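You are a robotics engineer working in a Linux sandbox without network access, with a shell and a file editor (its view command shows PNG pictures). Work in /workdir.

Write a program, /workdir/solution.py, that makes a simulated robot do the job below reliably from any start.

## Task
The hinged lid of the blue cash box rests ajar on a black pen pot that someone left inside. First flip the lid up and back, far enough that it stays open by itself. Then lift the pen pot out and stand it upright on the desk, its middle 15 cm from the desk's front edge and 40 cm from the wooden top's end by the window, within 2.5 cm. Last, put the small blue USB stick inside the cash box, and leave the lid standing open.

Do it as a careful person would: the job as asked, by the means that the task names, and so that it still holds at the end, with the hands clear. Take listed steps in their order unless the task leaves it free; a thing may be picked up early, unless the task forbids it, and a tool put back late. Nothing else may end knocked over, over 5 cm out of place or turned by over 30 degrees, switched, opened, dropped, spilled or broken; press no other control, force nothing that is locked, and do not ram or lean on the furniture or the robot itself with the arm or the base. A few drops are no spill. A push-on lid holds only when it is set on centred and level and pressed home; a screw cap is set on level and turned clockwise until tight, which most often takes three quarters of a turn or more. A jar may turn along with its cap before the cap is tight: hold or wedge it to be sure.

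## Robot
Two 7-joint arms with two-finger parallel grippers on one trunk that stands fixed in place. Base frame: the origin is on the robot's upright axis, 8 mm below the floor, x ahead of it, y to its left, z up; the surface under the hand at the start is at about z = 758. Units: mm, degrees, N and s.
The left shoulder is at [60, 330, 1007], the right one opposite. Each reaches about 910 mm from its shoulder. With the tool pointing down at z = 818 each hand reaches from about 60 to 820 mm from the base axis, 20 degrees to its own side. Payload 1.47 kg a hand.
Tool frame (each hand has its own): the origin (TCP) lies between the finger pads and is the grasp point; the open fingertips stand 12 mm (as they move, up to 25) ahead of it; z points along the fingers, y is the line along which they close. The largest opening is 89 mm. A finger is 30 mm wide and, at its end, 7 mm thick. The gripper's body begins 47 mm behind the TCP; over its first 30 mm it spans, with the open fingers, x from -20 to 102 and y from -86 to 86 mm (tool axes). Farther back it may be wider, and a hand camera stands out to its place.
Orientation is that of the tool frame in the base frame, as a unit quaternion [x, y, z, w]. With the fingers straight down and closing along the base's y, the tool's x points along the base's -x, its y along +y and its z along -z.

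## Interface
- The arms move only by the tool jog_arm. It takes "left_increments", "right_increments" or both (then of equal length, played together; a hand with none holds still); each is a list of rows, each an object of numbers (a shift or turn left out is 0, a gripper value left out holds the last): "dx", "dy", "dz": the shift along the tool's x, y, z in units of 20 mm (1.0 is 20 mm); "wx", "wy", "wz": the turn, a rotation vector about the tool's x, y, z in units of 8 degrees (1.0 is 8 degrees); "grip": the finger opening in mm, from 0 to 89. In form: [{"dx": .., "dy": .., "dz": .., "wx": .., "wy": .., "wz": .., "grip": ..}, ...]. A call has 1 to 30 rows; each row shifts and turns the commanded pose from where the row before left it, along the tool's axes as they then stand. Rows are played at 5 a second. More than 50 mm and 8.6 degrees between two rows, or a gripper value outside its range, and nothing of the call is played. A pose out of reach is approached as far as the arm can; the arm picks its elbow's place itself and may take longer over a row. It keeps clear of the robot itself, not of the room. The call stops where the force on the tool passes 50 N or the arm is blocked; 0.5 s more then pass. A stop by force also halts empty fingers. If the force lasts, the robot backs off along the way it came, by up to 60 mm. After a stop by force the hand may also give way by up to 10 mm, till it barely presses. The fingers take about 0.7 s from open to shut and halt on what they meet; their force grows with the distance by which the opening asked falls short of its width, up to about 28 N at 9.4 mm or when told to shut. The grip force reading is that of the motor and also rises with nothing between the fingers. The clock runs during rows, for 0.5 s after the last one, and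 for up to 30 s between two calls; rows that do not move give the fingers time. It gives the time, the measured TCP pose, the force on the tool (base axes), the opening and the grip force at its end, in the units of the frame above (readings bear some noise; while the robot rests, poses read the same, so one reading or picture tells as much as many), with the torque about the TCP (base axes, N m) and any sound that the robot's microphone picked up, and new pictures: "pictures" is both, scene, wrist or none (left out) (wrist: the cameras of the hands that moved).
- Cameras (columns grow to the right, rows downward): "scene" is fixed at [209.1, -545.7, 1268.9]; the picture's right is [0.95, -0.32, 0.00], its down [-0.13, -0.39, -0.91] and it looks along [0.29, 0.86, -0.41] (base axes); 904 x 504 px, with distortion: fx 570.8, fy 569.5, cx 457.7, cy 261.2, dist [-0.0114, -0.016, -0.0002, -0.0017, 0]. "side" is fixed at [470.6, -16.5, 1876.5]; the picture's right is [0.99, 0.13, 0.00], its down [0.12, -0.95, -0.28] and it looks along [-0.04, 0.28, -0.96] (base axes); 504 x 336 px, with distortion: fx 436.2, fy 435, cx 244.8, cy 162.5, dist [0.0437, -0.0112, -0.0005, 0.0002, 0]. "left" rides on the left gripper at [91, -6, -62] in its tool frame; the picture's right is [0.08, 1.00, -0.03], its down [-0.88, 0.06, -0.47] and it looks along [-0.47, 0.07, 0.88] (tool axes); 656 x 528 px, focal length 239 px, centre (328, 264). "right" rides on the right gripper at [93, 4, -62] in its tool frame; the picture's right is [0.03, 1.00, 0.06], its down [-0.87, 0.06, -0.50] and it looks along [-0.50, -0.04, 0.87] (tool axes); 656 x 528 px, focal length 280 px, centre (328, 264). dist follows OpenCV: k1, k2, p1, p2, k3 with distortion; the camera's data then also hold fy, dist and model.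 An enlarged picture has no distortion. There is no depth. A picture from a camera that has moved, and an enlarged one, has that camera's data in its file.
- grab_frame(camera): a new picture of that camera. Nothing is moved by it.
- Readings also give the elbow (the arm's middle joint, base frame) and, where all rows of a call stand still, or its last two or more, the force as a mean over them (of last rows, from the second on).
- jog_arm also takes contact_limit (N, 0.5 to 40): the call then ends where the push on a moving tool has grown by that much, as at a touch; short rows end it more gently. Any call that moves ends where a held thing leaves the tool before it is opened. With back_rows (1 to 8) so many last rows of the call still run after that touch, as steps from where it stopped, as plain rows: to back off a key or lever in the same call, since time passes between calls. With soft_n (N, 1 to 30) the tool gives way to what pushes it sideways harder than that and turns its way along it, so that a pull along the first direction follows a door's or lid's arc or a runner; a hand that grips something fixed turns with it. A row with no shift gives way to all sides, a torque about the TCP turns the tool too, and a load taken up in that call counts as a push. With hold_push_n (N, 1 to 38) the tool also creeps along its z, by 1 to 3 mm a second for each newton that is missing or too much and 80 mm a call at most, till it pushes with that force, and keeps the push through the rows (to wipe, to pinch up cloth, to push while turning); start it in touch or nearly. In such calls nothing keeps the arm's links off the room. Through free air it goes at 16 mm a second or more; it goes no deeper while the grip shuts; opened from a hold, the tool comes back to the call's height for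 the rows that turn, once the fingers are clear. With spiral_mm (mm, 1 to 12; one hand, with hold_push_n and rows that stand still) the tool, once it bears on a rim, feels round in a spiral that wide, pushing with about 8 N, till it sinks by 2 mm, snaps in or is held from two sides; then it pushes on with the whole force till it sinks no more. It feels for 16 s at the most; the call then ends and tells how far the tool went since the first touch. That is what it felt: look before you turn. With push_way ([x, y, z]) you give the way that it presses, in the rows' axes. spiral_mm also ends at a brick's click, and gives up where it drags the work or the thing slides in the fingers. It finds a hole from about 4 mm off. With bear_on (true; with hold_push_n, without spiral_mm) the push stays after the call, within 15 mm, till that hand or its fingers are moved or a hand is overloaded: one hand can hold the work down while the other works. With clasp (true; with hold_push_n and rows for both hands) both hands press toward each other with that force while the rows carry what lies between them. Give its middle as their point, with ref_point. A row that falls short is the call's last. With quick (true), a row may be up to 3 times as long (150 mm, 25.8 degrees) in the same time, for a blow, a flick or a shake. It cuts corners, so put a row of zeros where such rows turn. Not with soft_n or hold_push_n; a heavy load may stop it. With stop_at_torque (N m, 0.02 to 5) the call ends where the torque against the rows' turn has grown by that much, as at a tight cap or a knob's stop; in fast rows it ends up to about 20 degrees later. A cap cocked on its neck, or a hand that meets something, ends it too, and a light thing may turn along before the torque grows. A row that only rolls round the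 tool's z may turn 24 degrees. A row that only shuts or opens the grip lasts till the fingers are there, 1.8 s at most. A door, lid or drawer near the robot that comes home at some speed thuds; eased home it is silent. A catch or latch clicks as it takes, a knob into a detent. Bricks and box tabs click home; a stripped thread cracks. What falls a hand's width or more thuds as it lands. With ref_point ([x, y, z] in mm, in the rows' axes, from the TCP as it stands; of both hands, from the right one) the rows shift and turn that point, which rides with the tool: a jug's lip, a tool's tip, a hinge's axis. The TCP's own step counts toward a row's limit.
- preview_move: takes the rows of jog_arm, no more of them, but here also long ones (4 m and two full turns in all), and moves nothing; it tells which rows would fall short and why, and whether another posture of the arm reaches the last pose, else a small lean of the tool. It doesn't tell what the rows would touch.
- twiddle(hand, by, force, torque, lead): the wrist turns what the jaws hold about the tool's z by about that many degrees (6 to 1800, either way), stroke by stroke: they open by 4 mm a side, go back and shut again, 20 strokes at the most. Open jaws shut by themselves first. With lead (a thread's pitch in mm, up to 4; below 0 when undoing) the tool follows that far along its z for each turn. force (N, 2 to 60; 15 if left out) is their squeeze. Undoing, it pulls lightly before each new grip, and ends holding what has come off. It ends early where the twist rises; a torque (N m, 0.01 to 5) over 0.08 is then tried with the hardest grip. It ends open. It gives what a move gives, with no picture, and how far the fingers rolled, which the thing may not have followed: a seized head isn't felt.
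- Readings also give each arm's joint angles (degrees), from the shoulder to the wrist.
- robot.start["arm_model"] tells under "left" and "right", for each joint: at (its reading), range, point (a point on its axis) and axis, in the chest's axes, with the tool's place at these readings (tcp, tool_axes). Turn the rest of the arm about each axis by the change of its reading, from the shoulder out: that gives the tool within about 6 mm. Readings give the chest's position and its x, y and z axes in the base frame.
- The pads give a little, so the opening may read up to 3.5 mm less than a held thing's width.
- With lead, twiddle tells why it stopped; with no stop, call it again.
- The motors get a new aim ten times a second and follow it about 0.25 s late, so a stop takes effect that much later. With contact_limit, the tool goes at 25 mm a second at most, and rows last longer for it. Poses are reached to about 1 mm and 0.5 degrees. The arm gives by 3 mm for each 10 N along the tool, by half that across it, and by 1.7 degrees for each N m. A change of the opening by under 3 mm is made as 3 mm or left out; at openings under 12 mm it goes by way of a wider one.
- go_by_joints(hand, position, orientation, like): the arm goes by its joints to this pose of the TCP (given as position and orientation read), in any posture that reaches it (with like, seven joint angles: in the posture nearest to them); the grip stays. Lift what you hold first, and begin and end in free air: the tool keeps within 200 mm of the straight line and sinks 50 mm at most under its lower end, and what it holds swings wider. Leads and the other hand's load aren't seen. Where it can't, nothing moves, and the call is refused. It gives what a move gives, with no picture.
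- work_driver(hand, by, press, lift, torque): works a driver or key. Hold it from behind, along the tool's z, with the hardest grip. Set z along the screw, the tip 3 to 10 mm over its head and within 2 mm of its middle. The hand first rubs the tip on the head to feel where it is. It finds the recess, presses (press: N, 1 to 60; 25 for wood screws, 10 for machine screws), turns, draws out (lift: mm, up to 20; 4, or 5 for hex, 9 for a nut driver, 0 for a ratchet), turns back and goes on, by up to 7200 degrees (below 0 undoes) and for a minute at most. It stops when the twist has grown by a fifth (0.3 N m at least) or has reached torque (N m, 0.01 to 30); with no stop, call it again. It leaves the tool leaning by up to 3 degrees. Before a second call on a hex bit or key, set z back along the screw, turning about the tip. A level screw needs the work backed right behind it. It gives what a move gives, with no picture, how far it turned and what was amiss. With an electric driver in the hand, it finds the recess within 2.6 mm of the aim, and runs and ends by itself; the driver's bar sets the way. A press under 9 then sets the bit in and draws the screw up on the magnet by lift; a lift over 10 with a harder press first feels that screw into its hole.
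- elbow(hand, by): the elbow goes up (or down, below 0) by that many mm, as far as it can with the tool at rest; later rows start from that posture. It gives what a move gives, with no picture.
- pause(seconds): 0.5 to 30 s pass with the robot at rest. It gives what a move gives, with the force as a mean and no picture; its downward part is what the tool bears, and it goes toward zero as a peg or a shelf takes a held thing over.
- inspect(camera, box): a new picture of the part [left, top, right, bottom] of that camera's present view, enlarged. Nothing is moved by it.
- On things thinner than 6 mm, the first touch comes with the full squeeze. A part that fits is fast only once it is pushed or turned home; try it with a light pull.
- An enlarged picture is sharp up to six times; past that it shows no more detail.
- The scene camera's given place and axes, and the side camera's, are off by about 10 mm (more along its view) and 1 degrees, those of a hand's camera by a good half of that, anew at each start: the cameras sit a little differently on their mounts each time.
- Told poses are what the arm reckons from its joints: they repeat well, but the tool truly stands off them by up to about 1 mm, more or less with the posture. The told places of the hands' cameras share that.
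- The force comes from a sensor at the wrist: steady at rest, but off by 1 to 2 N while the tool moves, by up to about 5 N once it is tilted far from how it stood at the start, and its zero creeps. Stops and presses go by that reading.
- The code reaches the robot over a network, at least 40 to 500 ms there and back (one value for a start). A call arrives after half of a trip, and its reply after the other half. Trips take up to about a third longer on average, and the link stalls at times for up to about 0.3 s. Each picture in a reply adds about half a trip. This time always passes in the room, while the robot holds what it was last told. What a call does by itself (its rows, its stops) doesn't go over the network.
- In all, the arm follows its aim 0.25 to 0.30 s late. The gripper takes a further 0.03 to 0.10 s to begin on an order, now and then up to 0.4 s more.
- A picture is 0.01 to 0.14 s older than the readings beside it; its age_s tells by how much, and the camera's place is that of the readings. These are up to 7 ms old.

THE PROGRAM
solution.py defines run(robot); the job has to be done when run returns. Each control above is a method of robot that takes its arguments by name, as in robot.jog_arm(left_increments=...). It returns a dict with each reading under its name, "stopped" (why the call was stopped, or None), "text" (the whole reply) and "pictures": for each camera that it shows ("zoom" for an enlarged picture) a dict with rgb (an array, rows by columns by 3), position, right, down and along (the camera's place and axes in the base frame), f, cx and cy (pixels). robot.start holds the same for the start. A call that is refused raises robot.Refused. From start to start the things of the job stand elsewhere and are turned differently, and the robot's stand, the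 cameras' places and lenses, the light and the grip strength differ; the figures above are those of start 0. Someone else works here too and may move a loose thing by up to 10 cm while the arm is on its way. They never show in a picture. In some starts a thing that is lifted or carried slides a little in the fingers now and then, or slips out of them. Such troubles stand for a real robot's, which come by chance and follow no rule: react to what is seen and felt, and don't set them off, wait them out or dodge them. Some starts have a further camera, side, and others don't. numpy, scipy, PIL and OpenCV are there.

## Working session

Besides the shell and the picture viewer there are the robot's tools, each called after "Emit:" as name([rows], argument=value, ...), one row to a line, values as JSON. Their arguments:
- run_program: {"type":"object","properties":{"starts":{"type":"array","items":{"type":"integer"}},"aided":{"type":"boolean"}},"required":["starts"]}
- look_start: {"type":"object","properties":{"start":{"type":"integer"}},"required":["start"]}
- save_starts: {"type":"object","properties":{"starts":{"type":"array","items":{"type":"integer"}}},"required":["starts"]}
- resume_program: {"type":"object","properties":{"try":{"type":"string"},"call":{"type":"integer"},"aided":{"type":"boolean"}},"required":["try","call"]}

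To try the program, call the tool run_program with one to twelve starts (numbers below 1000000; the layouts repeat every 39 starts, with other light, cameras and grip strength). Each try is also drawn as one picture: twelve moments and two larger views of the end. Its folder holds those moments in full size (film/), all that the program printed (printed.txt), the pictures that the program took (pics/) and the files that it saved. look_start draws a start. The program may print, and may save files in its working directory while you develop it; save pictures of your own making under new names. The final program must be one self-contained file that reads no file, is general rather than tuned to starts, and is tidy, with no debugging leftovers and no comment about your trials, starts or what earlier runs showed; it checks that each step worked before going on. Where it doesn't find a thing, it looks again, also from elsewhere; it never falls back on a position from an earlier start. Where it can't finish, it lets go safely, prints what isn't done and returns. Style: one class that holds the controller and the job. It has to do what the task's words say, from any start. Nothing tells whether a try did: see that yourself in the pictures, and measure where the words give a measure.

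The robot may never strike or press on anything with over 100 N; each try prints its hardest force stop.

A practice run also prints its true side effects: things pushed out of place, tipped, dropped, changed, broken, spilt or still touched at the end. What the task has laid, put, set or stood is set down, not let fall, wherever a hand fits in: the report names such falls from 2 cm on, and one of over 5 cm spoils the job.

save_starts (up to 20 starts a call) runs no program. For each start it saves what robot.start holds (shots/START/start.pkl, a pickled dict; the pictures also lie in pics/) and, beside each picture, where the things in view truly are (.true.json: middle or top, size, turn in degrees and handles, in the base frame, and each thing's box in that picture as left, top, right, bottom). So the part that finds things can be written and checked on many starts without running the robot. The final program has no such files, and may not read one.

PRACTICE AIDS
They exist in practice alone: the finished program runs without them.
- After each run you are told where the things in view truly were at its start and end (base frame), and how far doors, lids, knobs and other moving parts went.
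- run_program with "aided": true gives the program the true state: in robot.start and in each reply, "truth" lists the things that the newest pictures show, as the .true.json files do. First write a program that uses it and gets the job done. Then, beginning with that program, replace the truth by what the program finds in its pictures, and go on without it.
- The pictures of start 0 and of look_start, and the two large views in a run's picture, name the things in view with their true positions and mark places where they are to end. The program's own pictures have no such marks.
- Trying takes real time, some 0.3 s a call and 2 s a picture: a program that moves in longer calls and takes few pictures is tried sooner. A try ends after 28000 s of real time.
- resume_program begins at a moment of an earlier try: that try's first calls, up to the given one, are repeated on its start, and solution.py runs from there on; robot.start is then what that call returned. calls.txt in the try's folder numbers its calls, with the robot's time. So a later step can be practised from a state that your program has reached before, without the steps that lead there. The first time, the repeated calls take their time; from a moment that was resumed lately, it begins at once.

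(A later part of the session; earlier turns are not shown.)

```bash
        if self.stick.inside:
            end, way = start, [shifted(start, (0, 0, 15))]
        else:
            height = BOX_WALL + 16 + over_floor
            back = tool_axes(start)[:, 2]
            lifted = shifted(start, back / back[2] * (self.desk_z + height - start[2]))
            y = self.to_box(lifted[:3])[1]
            way = [lifted, np.r_[self.from_box([-135, y, height]), start[3:]],
                   make_pose(self.from_box([-135, np.clip(y, -190, 190), height]), yaw, lean),
                   at_height(end, lifted[2]), shifted(end, (0, 0, 12))]
        if not self.move(hand, way, CARRY_STEP) and self.holds(hand):
            raise RuntimeError("the way of the USB stick is blocked")
        return self.set_down(hand, end[2] - 6)

    def confirm(self):
        """A last look at all three results, with the hands clear of them."""
        views = self.look_around("right", self.box_middle())
        self.locate_box(views)
        stick = self.detect_stick(views)
        self.locate_pot(self.goal())
        if self.box[3] < LID_STAYS_OPEN:
            raise RuntimeError("the lid has fallen shut")
        if self.pot_error() > GOAL_LIMIT:
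            self.move_pot()
        if stick and not stick.inside:
            self.stick = stick
            self.stow_stick()

    def let_go(self):
        """Set down whatever is held and draw both hands up."""
        try:
            if self.loaded_hand:
                self.set_down(self.loaded_hand, self.desk_z + 20)
            for hand in SIDE:
                pose = self.pose(hand)
                if pose[2] < self.desk_z + TRAVEL_HEIGHT:
                    self.move(hand, [at_height(pose, self.desk_z + TRAVEL_HEIGHT)], limit=GUARD_FORCE)
        except self.robot.Refused as refusal:
            print(f"The hands could not be cleared: {refusal}")

    # ---------------------------------------------------------------- moving

    def pose(self, hand):
        """The measured pose, with the yaw counted the way round that the wrist can turn."""
        axes = Rotation.from_quat(self.state[f"{hand}_orientation"]).as_matrix()
        swing = np.cross((0, 0, -1), axes[:, 2])
        sine = np.linalg.norm(swing)
        lean = swing / max(sine, 1e-9) * np.degrees(np.arctan2(sine, -axes[2, 2]))
        closing = Rotation.from_rotvec(-lean, degrees=True).apply(axes[:, 1])
        yaw = np.degrees(np.arctan2(-closing[0], closing[1]))
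        yaw = SIDE[hand] * ((SIDE[hand] * yaw + 45) % 360 - 45)
        return make_pose(self.state[f"{hand}_position"], yaw, lean)

    def rows(self, hand, poses, step, turn=8):
        way = [self.pose(hand)]
        for pose in poses:
            change = pose - way[-1]
            angle = abs(change[3]) + np.linalg.norm(change[4:])
            count = int(np.ceil(max(np.linalg.norm(change[:3]) / step, angle / turn, 1)))
            way.extend(np.linspace(way[-1], pose, count + 1)[1:])
        rows = []
        for before, after in zip(way, way[1:]):
            axes = tool_axes(before)
            twist = Rotation.from_matrix(axes.T @ tool_axes(after)).as_rotvec(degrees=True)
            rows.append(dict(zip(ROW_KEYS, np.r_[(after - before)[:3] @ axes / 20, twist / 8].tolist())))
        return rows

    def play(self, hand, rows, **options):
        """Play the rows; tells whether they ran without a stop."""
        for first in range(0, len(rows), ROWS_PER_CALL):
            options[f"{hand}_increments"] = rows[first:first + ROWS_PER_CALL]
            self.state = self.robot.jog_arm(**options)
            if self.state["stopped"]:
                return False
        return True

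    def move(self, hand, poses, step=FREE_STEP, grip=None, limit=None):
        """Go through the poses, stopping at a push of limit newtons. Tells whether it arrived."""
        rows = self.rows(hand, poses, step)
        if grip is not None:
            rows[0]["grip"] = float(grip)
        if not self.play(hand, rows, **({"contact_limit": limit} if limit else {})):
            return False
        error = self.pose(hand) - poses[-1]
        return np.linalg.norm(error[:3]) < 6 and np.linalg.norm(error[3:]) < 3

    def reachable(self, hand, poses):
        rows = self.rows(hand, poses, step=150, turn=30)[:ROWS_PER_CALL]
        return "fall short" not in self.robot.preview_move(**{f"{hand}_increments": rows})["text"]

    def way_over(self, hand, pose):
        """The way to the pose that passes over everything on the desk."""
        safe = self.desk_z + TRAVEL_HEIGHT
        ends = (self.pose(hand), pose)
        return [at_height(end, safe) for end in ends if end[2] < safe - 2] + [pose]

    def travel(self, hand, pose, grip=None, exact=True):
        """Go to a pose in free air, after the other hand has made room."""
        other = "left" if hand == "right" else "right"
        room = max(380, 380 + SIDE[other] * pose[1])
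        if SIDE[other] * self.pose(other)[1] < room - 30:
            rest = make_pose((400, SIDE[other] * room, self.desk_z + 340), SIDE[other] * 70)
            self.move(other, self.way_over(other, rest))
        arrived = self.move(hand, self.way_over(hand, pose))
        if self.state["stopped"]:
            raise RuntimeError(f"the {hand} arm was stopped on its way: {self.state['stopped']}")
        if not arrived:
            self.state = self.robot.elbow(hand=hand, by=150)
            if not self.move(hand, self.way_over(hand, pose)) and exact:
                raise RuntimeError(f"the {hand} arm does not reach {pose[:3].round()}")
        if exact:
            self.move(hand, [pose], grip=grip)

    def set_grip(self, hand, opening):
        self.play(hand, [{"grip": float(min(opening, FULLY_OPEN))}, {}])

    def holds(self, hand):
        return self.state[f"{hand}_gripper_width"] > 1.5

    def shut(self, hand):
        """Shut the fingers; tells whether they hold something."""
        self.set_grip(hand, 0)
        self.loaded_hand = hand if self.holds(hand) else None
        return self.holds(hand)

    def touch_down(self, hand, lowest):
        """Sink until a touch; a stop counts once a second one confirms it at the same height."""
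        target, previous = at_height(self.pose(hand), lowest), np.inf
        for _ in range(6):
            if self.move(hand, [target], TOUCH_STEP, limit=TOUCH_FORCE - 1):
                return
            height = self.pose(hand)[2]
            if height < lowest + 10 or previous - height < 2:
                return
            previous = height

    def set_down(self, hand, lowest):
        """Lower the held thing until it bears, let go and rise. Tells whether it was still held."""
        if self.holds(hand):
            self.touch_down(hand, lowest)
        held = self.holds(hand)
        self.set_grip(hand, self.state[f"{hand}_gripper_width"] + 20)
        self.loaded_hand = None
        self.move(hand, [shifted(self.pose(hand), (0, 0, 50))], CARRY_STEP / 2)
        return held

    # ---------------------------------------------------------------- places and clearances

    def from_box(self, points, box=None):
        x, y, yaw, _, scale = self.box if box is None else box
        return scale * np.asarray(points) @ rotation("z", yaw).T + [x, y, self.desk_z]

    def to_box(self, points):
        x, y, yaw, _, scale = self.box
        return (points - np.array([x, y, self.desk_z])) @ rotation("z", yaw) / scale

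    def box_middle(self):
        return self.from_box([-BOX_DEPTH / 2, 0, 0])[:2]

    def outside_box(self, points):
        """The level distance from the box's sloping walls; negative within them."""
        local = self.to_box(points)
        slope = BOX_TAPER * np.clip(1 - local[..., 2] / BOX_WALL, 0, 1)
        return slope + self.block_distance(local[..., :2], (-BOX_DEPTH, -BOX_HALF_WIDTH), (0, BOX_HALF_WIDTH))

    def floor_under(self, place):
        return self.desk_z + (BOX_FLOOR if self.outside_box(np.r_[place, self.desk_z]) < 0 else 0)

    def goal(self):
        return self.desk_corner + self.desk_axes @ (GOAL_FROM_FRONT, -GOAL_FROM_END)

    def pot_error(self):
        return np.linalg.norm(self.pot.place - self.goal())

    def hand_for(self, place):
        return "left" if self.to_box(np.r_[place, self.desk_z])[1] > BOX_HALF_WIDTH else "right"

    @staticmethod
    def block_distance(points, low, high):
        beyond = np.maximum(low - points, points - high)
        return np.linalg.norm(np.maximum(beyond, 0), axis=-1) + np.minimum(beyond.max(-1), 0)

    @staticmethod
    def tip_length(opening):
        """How far the fingertips stand ahead of the TCP; they swing on links 55 mm long."""
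        return np.sqrt(55 ** 2 - (opening / 2 - 9) ** 2) - 30

    def finger_points(self, opening):
        """Points that fill each of the two fingers, in tool axes."""
        x, share, height = lattice(np.linspace(-15, 15, 7), np.linspace(0, 1, 5), range(0, 76, 5)).reshape(-1, 3).T
        finger = np.c_[x, opening / 2 + share * np.interp(height, *FINGER_PROFILE), self.tip_length(opening) - height]
        return finger, finger * (1, -1, 1)

    def clearance(self, poses, openings):
        """The least distance of the hand from the box, its lid and key, and the pen pot."""
        parts = [finger for opening in openings for finger in self.finger_points(opening)]
        parts += [lattice(*(np.linspace(*span, 12) for span in block)).reshape(-1, 3) for block in HAND_BLOCKS]
        points = np.vstack([np.vstack(parts) @ tool_axes(pose).T + pose[:3] for pose in poses])
        local = self.to_box(points)
        on_lid = (local - [0, 0, HINGE_HEIGHT]) @ rotation("y", self.box[3])
        from_pot = np.linalg.norm(points[:, :2] - self.pot.place, axis=1) - self.pot.radius
        return np.min([
            np.hypot(self.outside_box(points), np.maximum(local[:, 2] - BOX_WALL, 0)) - 1,
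            self.block_distance(on_lid, (-BOX_DEPTH - 10, -BOX_HALF_WIDTH - 3, -3), (3, BOX_HALF_WIDTH + 3, LID_TOP)),
            self.block_distance(local, (-BOX_DEPTH - 42, -6, 18), (-BOX_DEPTH, 6, 48)),
            np.maximum(from_pot, points[:, 2] - self.pot.rim_z)])

    def stick_grasps(self, hand):
        """The ways to take the stick, across or end to end, the plainest first."""
        styles = [(abs(pitch) + 2.5 * abs(roll) + abs(slide), False, pitch, roll, slide) for pitch, roll, slide
                  in itertools.product((0, 15, -15, 30, -30), (0, 8, -8), (0, 10, -10))]
        styles += [(16 + 2 * abs(slide), True, 0, 0, slide) for slide in (0, 5, -5, 10, -10)]
        grasps = []
        for (cost, endwise, pitch, roll, slide), flip in itertools.product(styles, (0, 180)):
            turn = (SIDE[hand] * self.stick.yaw + 90 * endwise - 35) % 180 + 35 + flip
            if turn > 290:
                continue
            opening, width = (82, STICK_LENGTH) if endwise else (36, STICK_WIDTH)
            yaw = SIDE[hand] * turn
            pose = make_pose((0, 0, 0), yaw, rotation("z", yaw) @ [roll, pitch, 0])
            axes = tool_axes(pose)
            depth_open, depth_shut = (-min(np.vstack(self.finger_points(gap)) @ axes[2]) for gap in (opening, width))
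            pinch = axes @ [-8 * np.sign(pitch), 0, self.tip_length(width) - 3] + rotation("z", yaw) @ [slide, 0, 0]
            pose[:3] = np.r_[self.stick.place - pinch[:2], self.floor_under(self.stick.place) + depth_open]
            grasps.append(SimpleNamespace(
                cost=cost + abs(turn - 90) / 20, pose=pose, above=shifted(pose, -70 * axes[:, 2]), opening=opening,
                width=width, growth=depth_shut - depth_open, key=(endwise, flip, pitch, roll)))
        return sorted(grasps, key=lambda grasp: grasp.cost)

    def plan_stick_grasp(self, hand, blocked):
        for grasp in self.stick_grasps(hand):
            way = [*np.linspace(at_height(grasp.above, self.desk_z + TRAVEL_HEIGHT), grasp.above, 4), grasp.pose]
            if (grasp.key not in blocked and self.clearance(way[-1:], (grasp.opening, grasp.width)) > 3.5
                    and self.clearance(way[:-1], (grasp.opening,)) > 6 and self.reachable(hand, way)):
                return grasp
        return None

    # ---------------------------------------------------------------- pictures

    def look_from(self, hand, place, height, turn, lean=(0, 0)):
        self.travel(hand, make_pose(np.r_[place, self.desk_z + height], SIDE[hand] * turn, lean), exact=False)
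        self.play(hand, [{"grip": FULLY_OPEN}, {}, {}])
        return self.make_view(hand, self.robot.grab_frame(camera=hand))

    def look_around(self, hand, place):
        """Two pictures of a place from above, from points well apart."""
        return [self.look_from(hand, place + (-10, 0), TRAVEL_HEIGHT, 35),
                self.look_from(hand, place + (0, SIDE[hand] * 90), TRAVEL_HEIGHT, 90)]

    def make_view(self, hand, reply):
        view = SimpleNamespace(hand=hand, picture=reply["pictures"][hand], pose=self.pose(hand),
                               opening=self.state[f"{hand}_gripper_width"])
        self.prepare(view)
        return view

    @staticmethod
    def camera(view, mount):
        """The place and axes of a view's camera, corrected by a shift and a turn in its own axes."""
        axes = np.column_stack([view.picture[name] for name in ("right", "down", "along")])
        return (view.picture["position"] + axes @ mount[:3],
                axes @ Rotation.from_rotvec(mount[3:], degrees=True).as_matrix())

    def prepare(self, view):
        """Give a view its camera, and maps of blueness and brightness with the fingers blanked."""
        view.origin, view.axes = self.camera(view, self.mounts[view.hand])
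        view.centre = np.array([view.picture["cx"], view.picture["cy"]]) - 0.5
        red, green, blue = cv2.split(cv2.GaussianBlur(view.picture["rgb"].astype(np.float32), (0, 0), 0.7))
        fingers = [finger @ tool_axes(view.pose).T + view.pose[:3] for finger in self.finger_points(view.opening)]
        view.blue = self.blanked(view, (blue - red) / (blue + red + 20), fingers, 8)
        view.light = self.blanked(view, np.log(red + green + blue + 20), fingers, 8)

    def blanked(self, view, image, solids, margin):
        """The image with NaN where the convex solids are, and margin pixels round them."""
        mask = np.zeros(image.shape, np.uint8)
        for solid in solids:
            hull = cv2.convexHull(np.clip(self.project(view, solid), -20000, 20000).round().astype(np.int32))
            cv2.fillConvexPoly(mask, hull, 1)
            cv2.polylines(mask, [hull], True, 1, 2 * margin)
        return np.where(mask, np.float32("nan"), image)

    @staticmethod
    def project(view, points):
        local = (points - view.origin) @ view.axes
        return local[..., :2] / np.maximum(local[..., 2:], 1) * view.picture["f"] + view.centre

    @staticmethod
    def sample(image, pixels):
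        return cv2.remap(image, pixels.astype(np.float32), None, cv2.INTER_LINEAR, borderValue=np.nan)

    def seen_at(self, view, image, points):
        """The image's values at a grid of points of the room."""
        return self.sample(image, self.project(view, points))

    @staticmethod
    def level_grid(middle, reach, z, spacing):
        spans = [centre + np.arange(-half, half + 0.1, spacing) for centre, half in zip(middle, reach)]
        return lattice(*spans, [z])[:, :, 0]

    @staticmethod
    def window_mean(image, window, cover):
        """The mean under a sliding window; NaN where less than that share of it was seen."""
        kernel = (window / window.sum()).astype(np.float32)
        total, seen = (cv2.filter2D(layer.astype(np.float32), -1, kernel, borderType=cv2.BORDER_CONSTANT)
                       for layer in (np.nan_to_num(image), np.isfinite(image)))
        return np.where(seen > cover, total / np.maximum(seen, cover), np.nan)

    # ---------------------------------------------------------------- cameras and desk

    @staticmethod
    def match_features(views):
        """Features seen in two views: the numbers of both views, and the ray in each camera."""
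        sift = cv2.SIFT_create(1500, contrastThreshold=0.015)
        features = []
        for view in views:
            keys, codes = sift.detectAndCompute(cv2.cvtColor(view.picture["rgb"], cv2.COLOR_RGB2GRAY), None)
            slopes = (np.array([key.pt for key in keys]) - 0.25 - view.centre) / view.picture["f"]
            features.append((np.c_[slopes, np.ones(len(keys))], np.sqrt(codes / codes.sum(1, keepdims=True))))
        pairs, rays = [], []
        for i, j in itertools.combinations(range(len(views)), 2):
            if np.linalg.norm(views[i].origin - views[j].origin) > 50:
                for best, second in cv2.BFMatcher().knnMatch(features[i][1], features[j][1], 2):
                    if best.distance < 0.8 * second.distance:
                        pairs.append((i, j))
                        rays.append((features[i][0][best.queryIdx], features[j][0][best.trainIdx]))
        return np.array(pairs), np.array(rays)

    def triangulate(self, views, mounts, pairs, rays):
        """For each pair of rays: where they meet, by how much they miss, and both depths."""
        mounts = dict(zip(SIDE, mounts.reshape(2, 6)))
        origins, axes = map(np.array, zip(*(self.camera(view, mounts[view.hand]) for view in views)))
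        first, second = np.einsum("nkij,nkj->kni", axes[pairs], rays)
        base = origins[pairs[:, 1]] - origins[pairs[:, 0]]
        normal = np.cross(first, second)
        size = np.linalg.norm(normal, axis=1) + 1e-9
        depths = np.array([(np.cross(base, ray) * normal).sum(1) / size ** 2 for ray in (second, first)])
        return origins[pairs[:, 0]] + first * depths[0, :, None], (base * normal).sum(1) / size, depths

    def calibrate(self, views):
        """Correct the cameras' mounts so that matched rays meet; most meet at the desk's height."""
        pairs, rays = self.match_features(views)
        mounts, spread = np.zeros(12), np.tile([5, 5, 5, 0.5, 0.5, 0.5], 2)
        _, miss, depths = self.triangulate(views, mounts, pairs, rays)
        sane = (depths.min(0) > 150) & (depths.max(0) < 1300) & (abs(miss) < 25 + 0.02 * depths.sum(0))
        pairs, rays, weight = pairs[sane], rays[sane], 500 / depths.sum(0)[sane]

        def residuals(trial, noise):
            error = self.triangulate(views, trial, pairs, rays)[1] * weight / noise
            return np.r_[np.sign(error) * np.sqrt(np.log1p(error ** 2)), trial / spread]

        for noise in (5, 1.5, 0.5):
            mounts = least_squares(residuals, mounts, x_scale=spread, args=(noise,)).x
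        points, miss, _ = self.triangulate(views, mounts, pairs, rays)
        heights = points[(abs(miss * weight) < 0.8) & (abs(points[:, 2] - ROUGH_DESK_Z) < 45), 2]
        if len(heights) < 20:
            raise RuntimeError("the pictures show too little to measure the desk's height")
        commonest = heights[np.argmax((abs(heights - heights[:, None]) < 1.5).sum(0))]
        self.desk_z = np.median(heights[abs(heights - commonest) < 2.5])
        self.mounts = dict(zip(SIDE, mounts.reshape(2, 6)))
        for view in views:
            self.prepare(view)

    def wood_edge(self, views, starts, way, length):
        """The line (point, direction) where scans from the starts along the way turn dark."""
        scans = starts[:, None] + np.arange(length)[:, None] * way
        scans = np.dstack([scans, np.full(scans.shape[:2], self.desk_z)])
        points = []
        for view in views:
            light = self.seen_at(view, view.light, scans)
            drops = np.nan_to_num(light[:, :-6] - light[:, 6:])
            for scan, drop in zip(scans[:, 3:, :2], drops):
                first = np.argmax(drop > 0.4)
                point = scan[first + np.argmax(drop[first:first + 8])]
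                if drop[first] > 0.4 and 0 < (point - view.origin[:2]) @ way < 550:
                    points.append(point)
        if len(points) < 12:
            return None
        points = np.array(points)
        best = np.zeros(len(points), bool)
        for angle in np.arange(-25, 25, 0.5):
            offsets = points @ rotation("z", angle)[:2, :2] @ way
            close = abs(offsets - offsets[:, None]) < 3
            best = max(best, close[np.argmax(close.sum(0))], key=np.sum)
        if best.sum() < 12:
            return None
        middle = points[best].mean(0)
        return middle, np.linalg.svd(points[best] - middle, full_matrices=False)[2][0]

    def measure_desk(self, views):
        starts = self.box_middle() + lattice([60], np.r_[-600:-200:15, 200:650:15]).reshape(-1, 2)
        front = self.wood_edge(views, starts, np.array([-1, 0]), 450)
        if front is None:
            return False
        along = front[1] * np.sign(front[1][1])
        axes = np.array([[along[1], -along[0]], along]).T
        beside_box = (self.box_middle() - front[0]) @ along + 250
        starts = front[0] + lattice(range(15, 300, 8), [beside_box]).reshape(-1, 2) @ axes.T
        end = self.wood_edge(views, starts, along, 800)
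        if end is None or abs(end[1] @ along) > 0.08:
            return False
        self.desk_corner, self.desk_axes = front[0] + (end[0] - front[0]) @ along * along, axes
        return True

    def locate_desk(self, views):
        viewpoints = [((20, 540), 300, 75), ((40, 400), 340, 120), ((60, 250), 340, 160)]
        while not self.measure_desk(views):
            if not viewpoints:
                raise RuntimeError("the desk's front edge and window end cannot be made out")
            offset, height, turn = viewpoints.pop(0)
            views = views + [self.look_from("left", self.box_middle() + offset, height, turn)]

    # ---------------------------------------------------------------- the cash box

    def rough_box_place(self, views):
        """The middle of the box-sized patch that is blue in all views and most unlike its surround."""
        grid = self.level_grid((450, 0), (400, 700), self.desk_z + 75, 5)
        blue = np.fmin.reduce([self.seen_at(view, view.blue, grid) for view in views])
        x, y = abs(np.mgrid[-140:141:5, -180:181:5])
        contrast = np.nan_to_num(self.window_mean(blue, (x < 75) & (y < 115), 0.7)
                                 - self.window_mean(blue, (x > 105) | (y > 145), 0.4))
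        return grid.reshape(-1, 3)[np.argmax(contrast), :2] if contrast.max() > 0.2 else None

    def box_solids(self, box):
        """The corners of the two convex solids that make up the box: its body and its lid."""
        def ring(inset, z):
            radius, corners = 7, np.array([(1, 1), (-1, 1), (-1, -1), (1, -1)]).repeat(3, 0)
            angles = np.radians(np.add.outer(range(0, 360, 90), (0, 45, 90)).ravel())
            half = np.array([BOX_DEPTH / 2 - 1, BOX_HALF_WIDTH]) - inset - radius
            outline = corners * half + radius * np.c_[np.cos(angles), np.sin(angles)]
            return np.c_[outline - [BOX_DEPTH / 2 + 1, 0], np.full(len(angles), z)]

        body = np.r_[ring(BOX_TAPER, 0), ring(0, BOX_WALL)]
        lid = np.r_[ring(0, 0), ring(0, LID_SKIRT), ring(LID_INSET, LID_TOP)]
        lid = lid @ rotation("y", box[3]).T + [0, 0, HINGE_HEIGHT]
        return self.from_box(body, box), self.from_box(lid, box)

    def outline_edges(self, view, solids, reach):
        """Pair points on the solids' outline with the best blue edge within reach pixels.

        Returns the points as blends of the solids' corners, the edges' pixels, the outward
        normals, and whether there is an edge at all.
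        """
        corners = np.vstack(solids)
        pixels = self.project(view, corners).astype(np.float32)
        parts = np.split(np.arange(len(corners)), [len(solids[0])])
        hulls = [part[cv2.convexHull(pixels[part], returnPoints=False).ravel()] for part in parts]
        unit = np.eye(len(corners))
        marks = []
        for hull, other in zip(hulls, hulls[::-1]):
            for i, j in zip(hull, np.roll(hull, -1)):
                side = pixels[j] - pixels[i]
                length = np.linalg.norm(side)
                for share in np.linspace(0, 1, int(min(length / 6, 30)) + 2)[1:-1]:
                    blend = unit[i] * (1 - share) + unit[j] * share
                    pixel = self.project(view, blend @ corners)
                    if cv2.pointPolygonTest(pixels[other], tuple(pixel), True) < -3:
                        marks.append((blend, pixel, (side[1] / length, -side[0] / length)))
        if not marks:
            return unit[:0], np.zeros((0, 2)), np.zeros((0, 2)), np.zeros(0, bool)
        blends, pixels, normals = map(np.array, zip(*marks))
        steps = np.arange(-reach - 1, reach + 1.1, 0.5)
        blue = self.sample(view.blue, pixels[:, None] + steps[:, None] * normals[:, None])
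        seen = np.isfinite(blue).all(1)
        drops = (blue[:, :-4] - blue[:, 4:])[seen]
        edges = pixels[seen] + steps[2:-2][drops.argmax(1), None] * normals[seen]
        return blends[seen], edges, normals[seen], drops.max(1) > 0.06

    def fit_box(self, views, box):
        """Draw the box's outline onto the pictures' edges. Returns the share that fits, and the box."""
        def misses(trial, edges):
            corners = np.vstack(self.box_solids(trial))
            return np.concatenate([
                np.where(found, ((self.project(view, blends @ corners) - pixels) * normals).sum(1), 10)
                for view, (blends, pixels, normals, found) in zip(views, edges)] + [[100 * (trial[4] - 1)]])

        for reach in (24, 16, 10, 6, 4):
            edges = [self.outline_edges(view, self.box_solids(box), reach) for view in views]
            fit = least_squares(misses, box, args=(edges,), loss="cauchy", f_scale=reach / 5,
                                x_scale=(1, 1, 0.5, 0.5, 0.01), max_nfev=20)
            box = fit.x
        plausible = len(fit.fun) > 50 and abs(box[4] - 1) < 0.12 and -2 < box[3] < 130
        return (np.mean(abs(fit.fun) < 2.5) if plausible else 0), box

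    def measure_box(self, views):
        guesses = [] if self.box is None else [np.r_[self.box[:3], LID_RELEASE, self.box[4]], self.box]
        middle = self.rough_box_place(views)
        if middle is not None:
            guesses += [np.r_[middle + rotation("z", yaw)[:2, 0] * BOX_DEPTH / 2, yaw, angle, 1]
                        for angle in (15, LID_RELEASE, 35) for yaw in (0, 20, -20)]
        best = 0.5
        for guess in guesses:
            share, box = self.fit_box(views, guess)
            if share > best:
                best, self.box = share, box
            if best > 0.7:
                break
        return best > 0.5

    def locate_box(self, views):
        viewpoints = [("left", (380, 130)), ("right", (380, -130))]
        while not self.measure_box(views):
            if not viewpoints:
                raise RuntimeError("the cash box cannot be made out")
            hand, place = viewpoints.pop(0)
            views = [self.look_from(hand, place, 360, turn) for turn in (25, 90)]

    # ---------------------------------------------------------------- the pen pot

    def ring_scores(self, views, grid, radii, spacing):
        """For each radius and grid point: how well the pictures' edges run along that circle."""
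        fields = []
        for view in views:
            light = cv2.GaussianBlur(self.seen_at(view, view.light, grid), (3, 3), 0.6)
            along_x, along_y = np.gradient(light)
            slope = along_x + 1j * along_y
            fields.append(np.nan_to_num(slope) ** 2 / (np.nan_to_num(abs(slope)) ** 2 + 0.03 ** 2))
        field = np.mean(fields, 0)
        x, y = np.mgrid[-36:37, -36:37] * spacing
        scores = []
        for radius in radii:
            band = np.clip(3.5 - abs(np.hypot(x, y) - radius + 1.5), 0, 1.5)
            kernel = band / band.sum() * np.exp(2j * np.arctan2(y, x))
            scores.append(sum(cv2.filter2D(part(field).astype(np.float32), -1, part(kernel).astype(np.float32),
                                           borderType=cv2.BORDER_CONSTANT) for part in (np.real, np.imag)))
        return np.array(scores)

    def detect_pot(self, views, near):
        """An upright pot near that place: a level rim straight over a foot of the same size."""
        spacing, radii = 1.5, np.arange(34, 48.1, 1.5)
        grid = self.level_grid(near, (180, 180), self.desk_z + 6, spacing)
        foot = self.ring_scores(views, grid, radii, spacing)
        best, pot = 0.4, None
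        for height in np.arange(78, 124, 2.5):
            rim = self.ring_scores(views, grid + [0, 0, height - 6], radii, spacing)
            score = 0.7 * rim + 0.3 * foot
            if score.max() > best:
                size, row, column = np.unravel_index(np.argmax(score), score.shape)
                best = score.max()
                pot = SimpleNamespace(place=grid[row, column, :2], radius=radii[size], rim_z=self.desk_z + height,
                                      score=best)
        return pot

    def locate_pot(self, near):
        between = (self.box_middle() + self.goal()) / 2
        for place in (near, between, self.box_middle() - (30, 30), self.goal() + (30, 30)):
            pot = self.detect_pot(self.look_around("left", place), place)
            if pot:
                self.pot = pot
                return
        raise RuntimeError("no upright pen pot is to be seen")

    # ---------------------------------------------------------------- the USB stick

    def best_bar(self, image, grid, allowed, spacing):
        """The stick-sized bar that stands out most on all sides: its contrast, middle and yaw."""
        offsets = lattice(*[np.arange(-30, 31) * spacing] * 2)
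        yaws = np.arange(0, 180, 12)
        scores = []
        for yaw in yaws:
            a, b = np.moveaxis(offsets @ rotation("z", yaw)[:2, :2], -1, 0)
            borders = [(abs(a) < 20) & (abs(b - shift) < 3) for shift in (-14, 14)]
            borders += [(abs(b) < 6) & (abs(a - shift) < 3) for shift in (-41, 41)]
            around = np.array([self.window_mean(image, border, 0.4) for border in borders])
            contrast = self.window_mean(image, (abs(a) < 20) & (abs(b) < 6.5), 0.7) - np.fmax.reduce(around)
            scores.append(np.nan_to_num(contrast) * (allowed & (np.isfinite(around).sum(0) >= 3)))
        scores = np.array(scores)
        peak = grid.reshape(-1, 3)[np.argmax(scores.max(0))]
        weights = np.maximum(scores - 0.8 * scores.max(), 1e-12) * (np.linalg.norm(grid - peak, axis=-1) < 20)
        yaw = np.angle(weights.sum((1, 2)) @ np.exp(2j * np.radians(yaws)), deg=True) / 2
        return scores.max(), np.tensordot(weights.sum(0), grid, 2) / weights.sum(), yaw

    def stick_middle(self, views, point, yaw):
        """The middle of the whole stick, its metal plug included, from a point on its body."""
        axes = rotation("z", yaw)
        grid = point + lattice(range(-41, 42), (-15, 15, -4, -2, 0, 2, 4), [0])[:, :, 0] @ axes.T
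        light = mean_of_seen([self.seen_at(view, view.light, grid) for view in views])
        unlike = np.fmin(abs(light[:, 2:] - light[:, :1]), abs(light[:, 2:] - light[:, 1:2]))
        cover = np.convolve(np.minimum(np.nan_to_num(unlike).max(1), 0.25), np.ones(STICK_LENGTH + 1), "valid")
        return (point + axes[:, 0] * (np.mean(np.flatnonzero(cover >= 0.99 * cover.max())) - 12))[:2]

    def detect_stick(self, views):
        """The stick is bluer than the desk round it, or brighter than the box's floor."""
        spacing, finds = 1.5, []
        grid = self.level_grid(self.box_middle() - (0, 100), (300, 650), self.desk_z + 6, spacing)
        depth = (grid[..., :2] - self.desk_corner) @ self.desk_axes[:, 0]
        solids = self.box_solids(self.box)
        blue = mean_of_seen([self.seen_at(view, self.blanked(view, view.blue, solids, 2), grid) for view in views])
        contrast, point, yaw = self.best_bar(blue, grid, (depth > 0) & (depth < 400), spacing)
        finds.append((contrast / 0.15, point, yaw, False))
        if self.box[3] > LID_STAYS_OPEN:
            grid = self.level_grid(self.box_middle(), (150, 180), self.desk_z + BOX_FLOOR + 7, spacing)
            light = np.mean([self.seen_at(view, view.light, grid) for view in views], 0)
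            contrast, point, yaw = self.best_bar(light, grid, self.outside_box(grid) < -7, spacing)
            finds.append((contrast / 0.15, point, yaw, True))
        strength, point, yaw, inside = max(finds, key=lambda find: find[0])
        if strength < 1:
            return None
        return SimpleNamespace(place=self.stick_middle(views, point, yaw), yaw=yaw, inside=inside,
                               score=[find[0] * 0.15 for find in finds])

    def locate_stick(self, near):
        """Look where the stick should be, then elsewhere; measure it from straight above."""
        places = [near] + [self.from_box([x, y, 0])[:2]
                           for x, y in ((-100, 0), (-120, -250), (-120, -500), (30, -200), (-120, 220))]
        for _ in range(len(places) + 4):
            if not places:
                break
            place = places.pop(0)
            stick = self.detect_stick(self.look_around(self.hand_for(place), place))
            if stick and np.linalg.norm(stick.place - place) < 60:
                self.stick = stick
                return
            if stick:
                places.insert(0, stick.place)
        raise RuntimeError("the USB stick is nowhere to be seen")


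def run(robot):
    CashBoxJob(robot).run()
E
cat > off.py <<'E'
import sys,time,importlib
from util import *
import job
from types import SimpleNamespace as NS
np.set_printoptions(suppress=True,precision=1,linewidth=200)
def mk(run):
    V=pickle.load(open(run+'/views.pkl','rb')); J=job.CashBoxJob(NS(start={})); out=[]
    for v in V:
        h=v['hand']; v['rgb']=cv2.imdecode(v['png'],1)
        J.state={h+'_position':v['tool'][0],h+'_orientation':Rot.from_matrix(v['tool'][1]).as_quat(),h+'_gripper_width':v['width']}
        w=J.make_view(h,{'pictures':{h:v}}); w.tag=v['tag']; w.truth=v.get('truth'); out.append(w)
    return J,out
if __name__=='__main__':
  for run in sys.argv[1:]:
    s=int(run.split('start')[1]); T=truth(s); J,V=mk(run); t=time.time(); tag=lambda *a:[v for v in V if v.tag in a]
    sh=[]; fb=J.fit_box
    def f(*a): r=fb(*a); sh.append(round(float(r[0]),2)); return r
    J.fit_box=f
    m=J.rough_box_place(V[:2]); J.calibrate(V[:12]); [J.prepare(v) for v in V]
    J.measure_box(V[:11]); lid=T['cash box lid']; o=[s,'rough',m-J.box_middle(),'box',J.box[:4]-np.r_[lid['pivot'][:2],T['yaw'],lid['now']],round(J.box[4],3)]
    o+=['goal',J.measure_desk(V[:11]) and J.goal()-T['goal'][:2]]
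    def st(vs):
        k=J.detect_stick(vs); u=vs[0].truth['usb stick']; return k and '%s %.0f %s'%(k.place-u['centre'][:2],(k.yaw-u['yaw']+90)%180-90,np.round(np.array(k.score)*100))
    o+=['st',st(V[:11])]
    J.measure_box(tag('p1','p2')); o+=['lid',round(J.box[3],1),sh]
    def pt(vs):
        u=vs[0].truth['pen pot']; k=J.detect_pot(vs,np.array(u['centre'][:2])+20); return k and '%s %.2f'%(np.r_[k.place-u['centre'][:2],k.radius-u['size'][0]/2,k.rim_z-u['foot_top_z'][1]],k.score)
    o+=['\n   pot',pt(tag('p2')),pt(tag('p7','p8')),'st',st(tag('u1')[:1]),tag('u6') and st(tag('u6')),round(time.time()-t)]
    print(*o,flush=True)
E
python3 off.py runs/005_*
```

```text
10 rough [-5.2  6.2] box [-0.5 -0.6  0.   0.5] 0.995 goal [0.1 2. ] st [-6.3 13.1] -2 [34.] lid 105.6 [0.93, 0.85] 
   pot [-1.   0.5  0.  -2. ] 0.61 [-1.   0.5  1.5 -3. ] 0.87 st [-2.6  5.1] -0 [40.  0.] [-2.3 -0.7] 4 [10. 36.] 8
12 rough [5.5 4.8] box [-1.5  0.9 -0.1  0.7] 0.997 goal [0.1 3. ] st [ 3.1 11.7] 1 [39.] lid 105.6 [0.94, 0.9] 
   pot [ 0.5  2.   2.  -3.7] 0.65 [ 0.5 -1.   2.  -2.2] 1.11 st [0.9 2.6] 0 [38.  7.] [-0.7  5.1] 13 [ 3. 16.] 8
13 rough [-2.5 10. ] box [-1.4  0.1 -0.2  0.2] 0.996 goal [1.4 0.8] st [0.2 8.3] -1 [29.] lid 106.1 [0.94, 0.95] 
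   pot [ 0.5 -1.   2.  -1.8] 0.65 [ 2.   0.5  2.  -2.8] 1.01 st [0.8 3.2] 0 [30.  0.] [-0.9 -2.4] -4 [ 6. 26.] 8
14 rough [-3.4 -1.3] box [-1.4 -1.1 -0.2  0.6] 0.992 goal [-0.5  1.8] st [5.9 2.9] -1 [33.] lid 105.8 [0.96, 0.9] 
   pot [ 0.5  0.5  1.  -1.7] 0.62 [ 0.5  0.5  1.  -5.2] 0.97 st [2.9 1.7] -1 [37.  9.] [-0.9 -0.6] 1 [ 2. 34.] 8
16 rough [-8. -1.] box [-0.4 -0.2 -0.   0.2] 0.996 goal [-0.1  1.8] st [3.1 0.8] -1 [31.] lid 105.8 [0.92, 0.96] 
   pot [ 2.   0.5  1.5 -7.6] 0.61 [-1.  -1.   1.5 -1.1] 0.99 st [ 2.4 -0.2] -0 [34.  8.] None 8
2 rough [-7.8 -0.2] box [-0.6  0.3  0.1  0.5] 0.997 goal [0.1 2.2] st [ 7.4 -2.9] -1 [29.] lid 106.1 [0.95, 0.87] 
   pot [ 0.5  2.   1.5 -4.8] 0.64 [ 0.5  0.5  1.5 -8.3] 0.83 st [ 1.9 -0.7] 0 [35.  9.] [0.8 0.7] 1 [ 4. 39.] 8
24 rough [4.5 9.6] box [-0.3  1.  -0.3  0.7] 1.003 goal [-1.2  4.4] st [-0.3  1.7] -1 [24.] lid 105.8 [0.95, 0.9] 
   pot [ 0.5  0.5  1.  -2.6] 0.63 [ 0.5  0.5  2.5 -1.1] 0.82 st [-0.5  1.8] -0 [28.  0.] [-0.2 -0.2] 4 [ 5. 21.] 8
35 rough [ -8.6 -11.7] box [-0.6  0.3  0.1  0.4] 1.0 goal [-0.8  2.7] st [-1.8  6.9] -17 [19.] lid 105.9 [0.95, 0.91] 
   pot [ 2.   2.   1.5 -4.8] 0.62 [ 0.5 -1.   1.5 -3.3] 0.85 st [-1.6  6.4] -15 [23.  7.] [-1.9  1.6] 2 [ 7. 18.] 7
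4 rough [2.7 2.9] box [-0.8 -0.8  0.2  0.1] 0.995 goal [ 1.9 -0.9] st [4.4 6.2] -0 [30.] lid 105.3 [0.96, 0.96] 
   pot [ 0.5  0.5  1.5 -3.7] 0.60 [ 2.   0.5  1.5 -2.2] 1.12 st [2. 3.] -2 [32.  0.] [ 0.1 -3. ] 0 [ 4. 26.] 8
5 rough [ 0.5 12.5] box [-0.9  0.3 -0.3  0.5] 0.996 goal [-0.8  4. ] st [0.4 1.3] -0 [35.] lid 106.1 [0.96, 0.9] 
   pot [ 0.5  0.5  0.5 -2. ] 0.61 [ 0.5  0.5  2.  -3. ] 0.88 st [5.7 1.4] -0 [35.  8.] [] 6
6 rough [-8.3 -1.9] box [-1.6 -0.7 -0.   0.4] 0.995 goal [ 1.1 -0.7] st [4.6 4.3] -0 [34.] lid 13.1 [0.92, 0.3, 0.96] 
   pot None [-83.5 180.5  -7.    8.4] 0.43 st [3.7 3.3] -1 [35.] [152.3  87.2] -55 [24.] 7
7 rough [ 2.1 -0.1] box [-1.7  0.1  0.2  0.4] 0.997 goal [-0.7  0.5] st [0.7 1.4] -0 [30.] lid 106.6 [0.92, 0.88] 
   pot [ 0.5  0.5  1.5 -4.5] 0.63 [ 2.  2.  3. -8.] 0.85 st [2.5 1.9] -0 [34.  0.] [-1.8  1.9] 3 [ 4. 34.] 8
```

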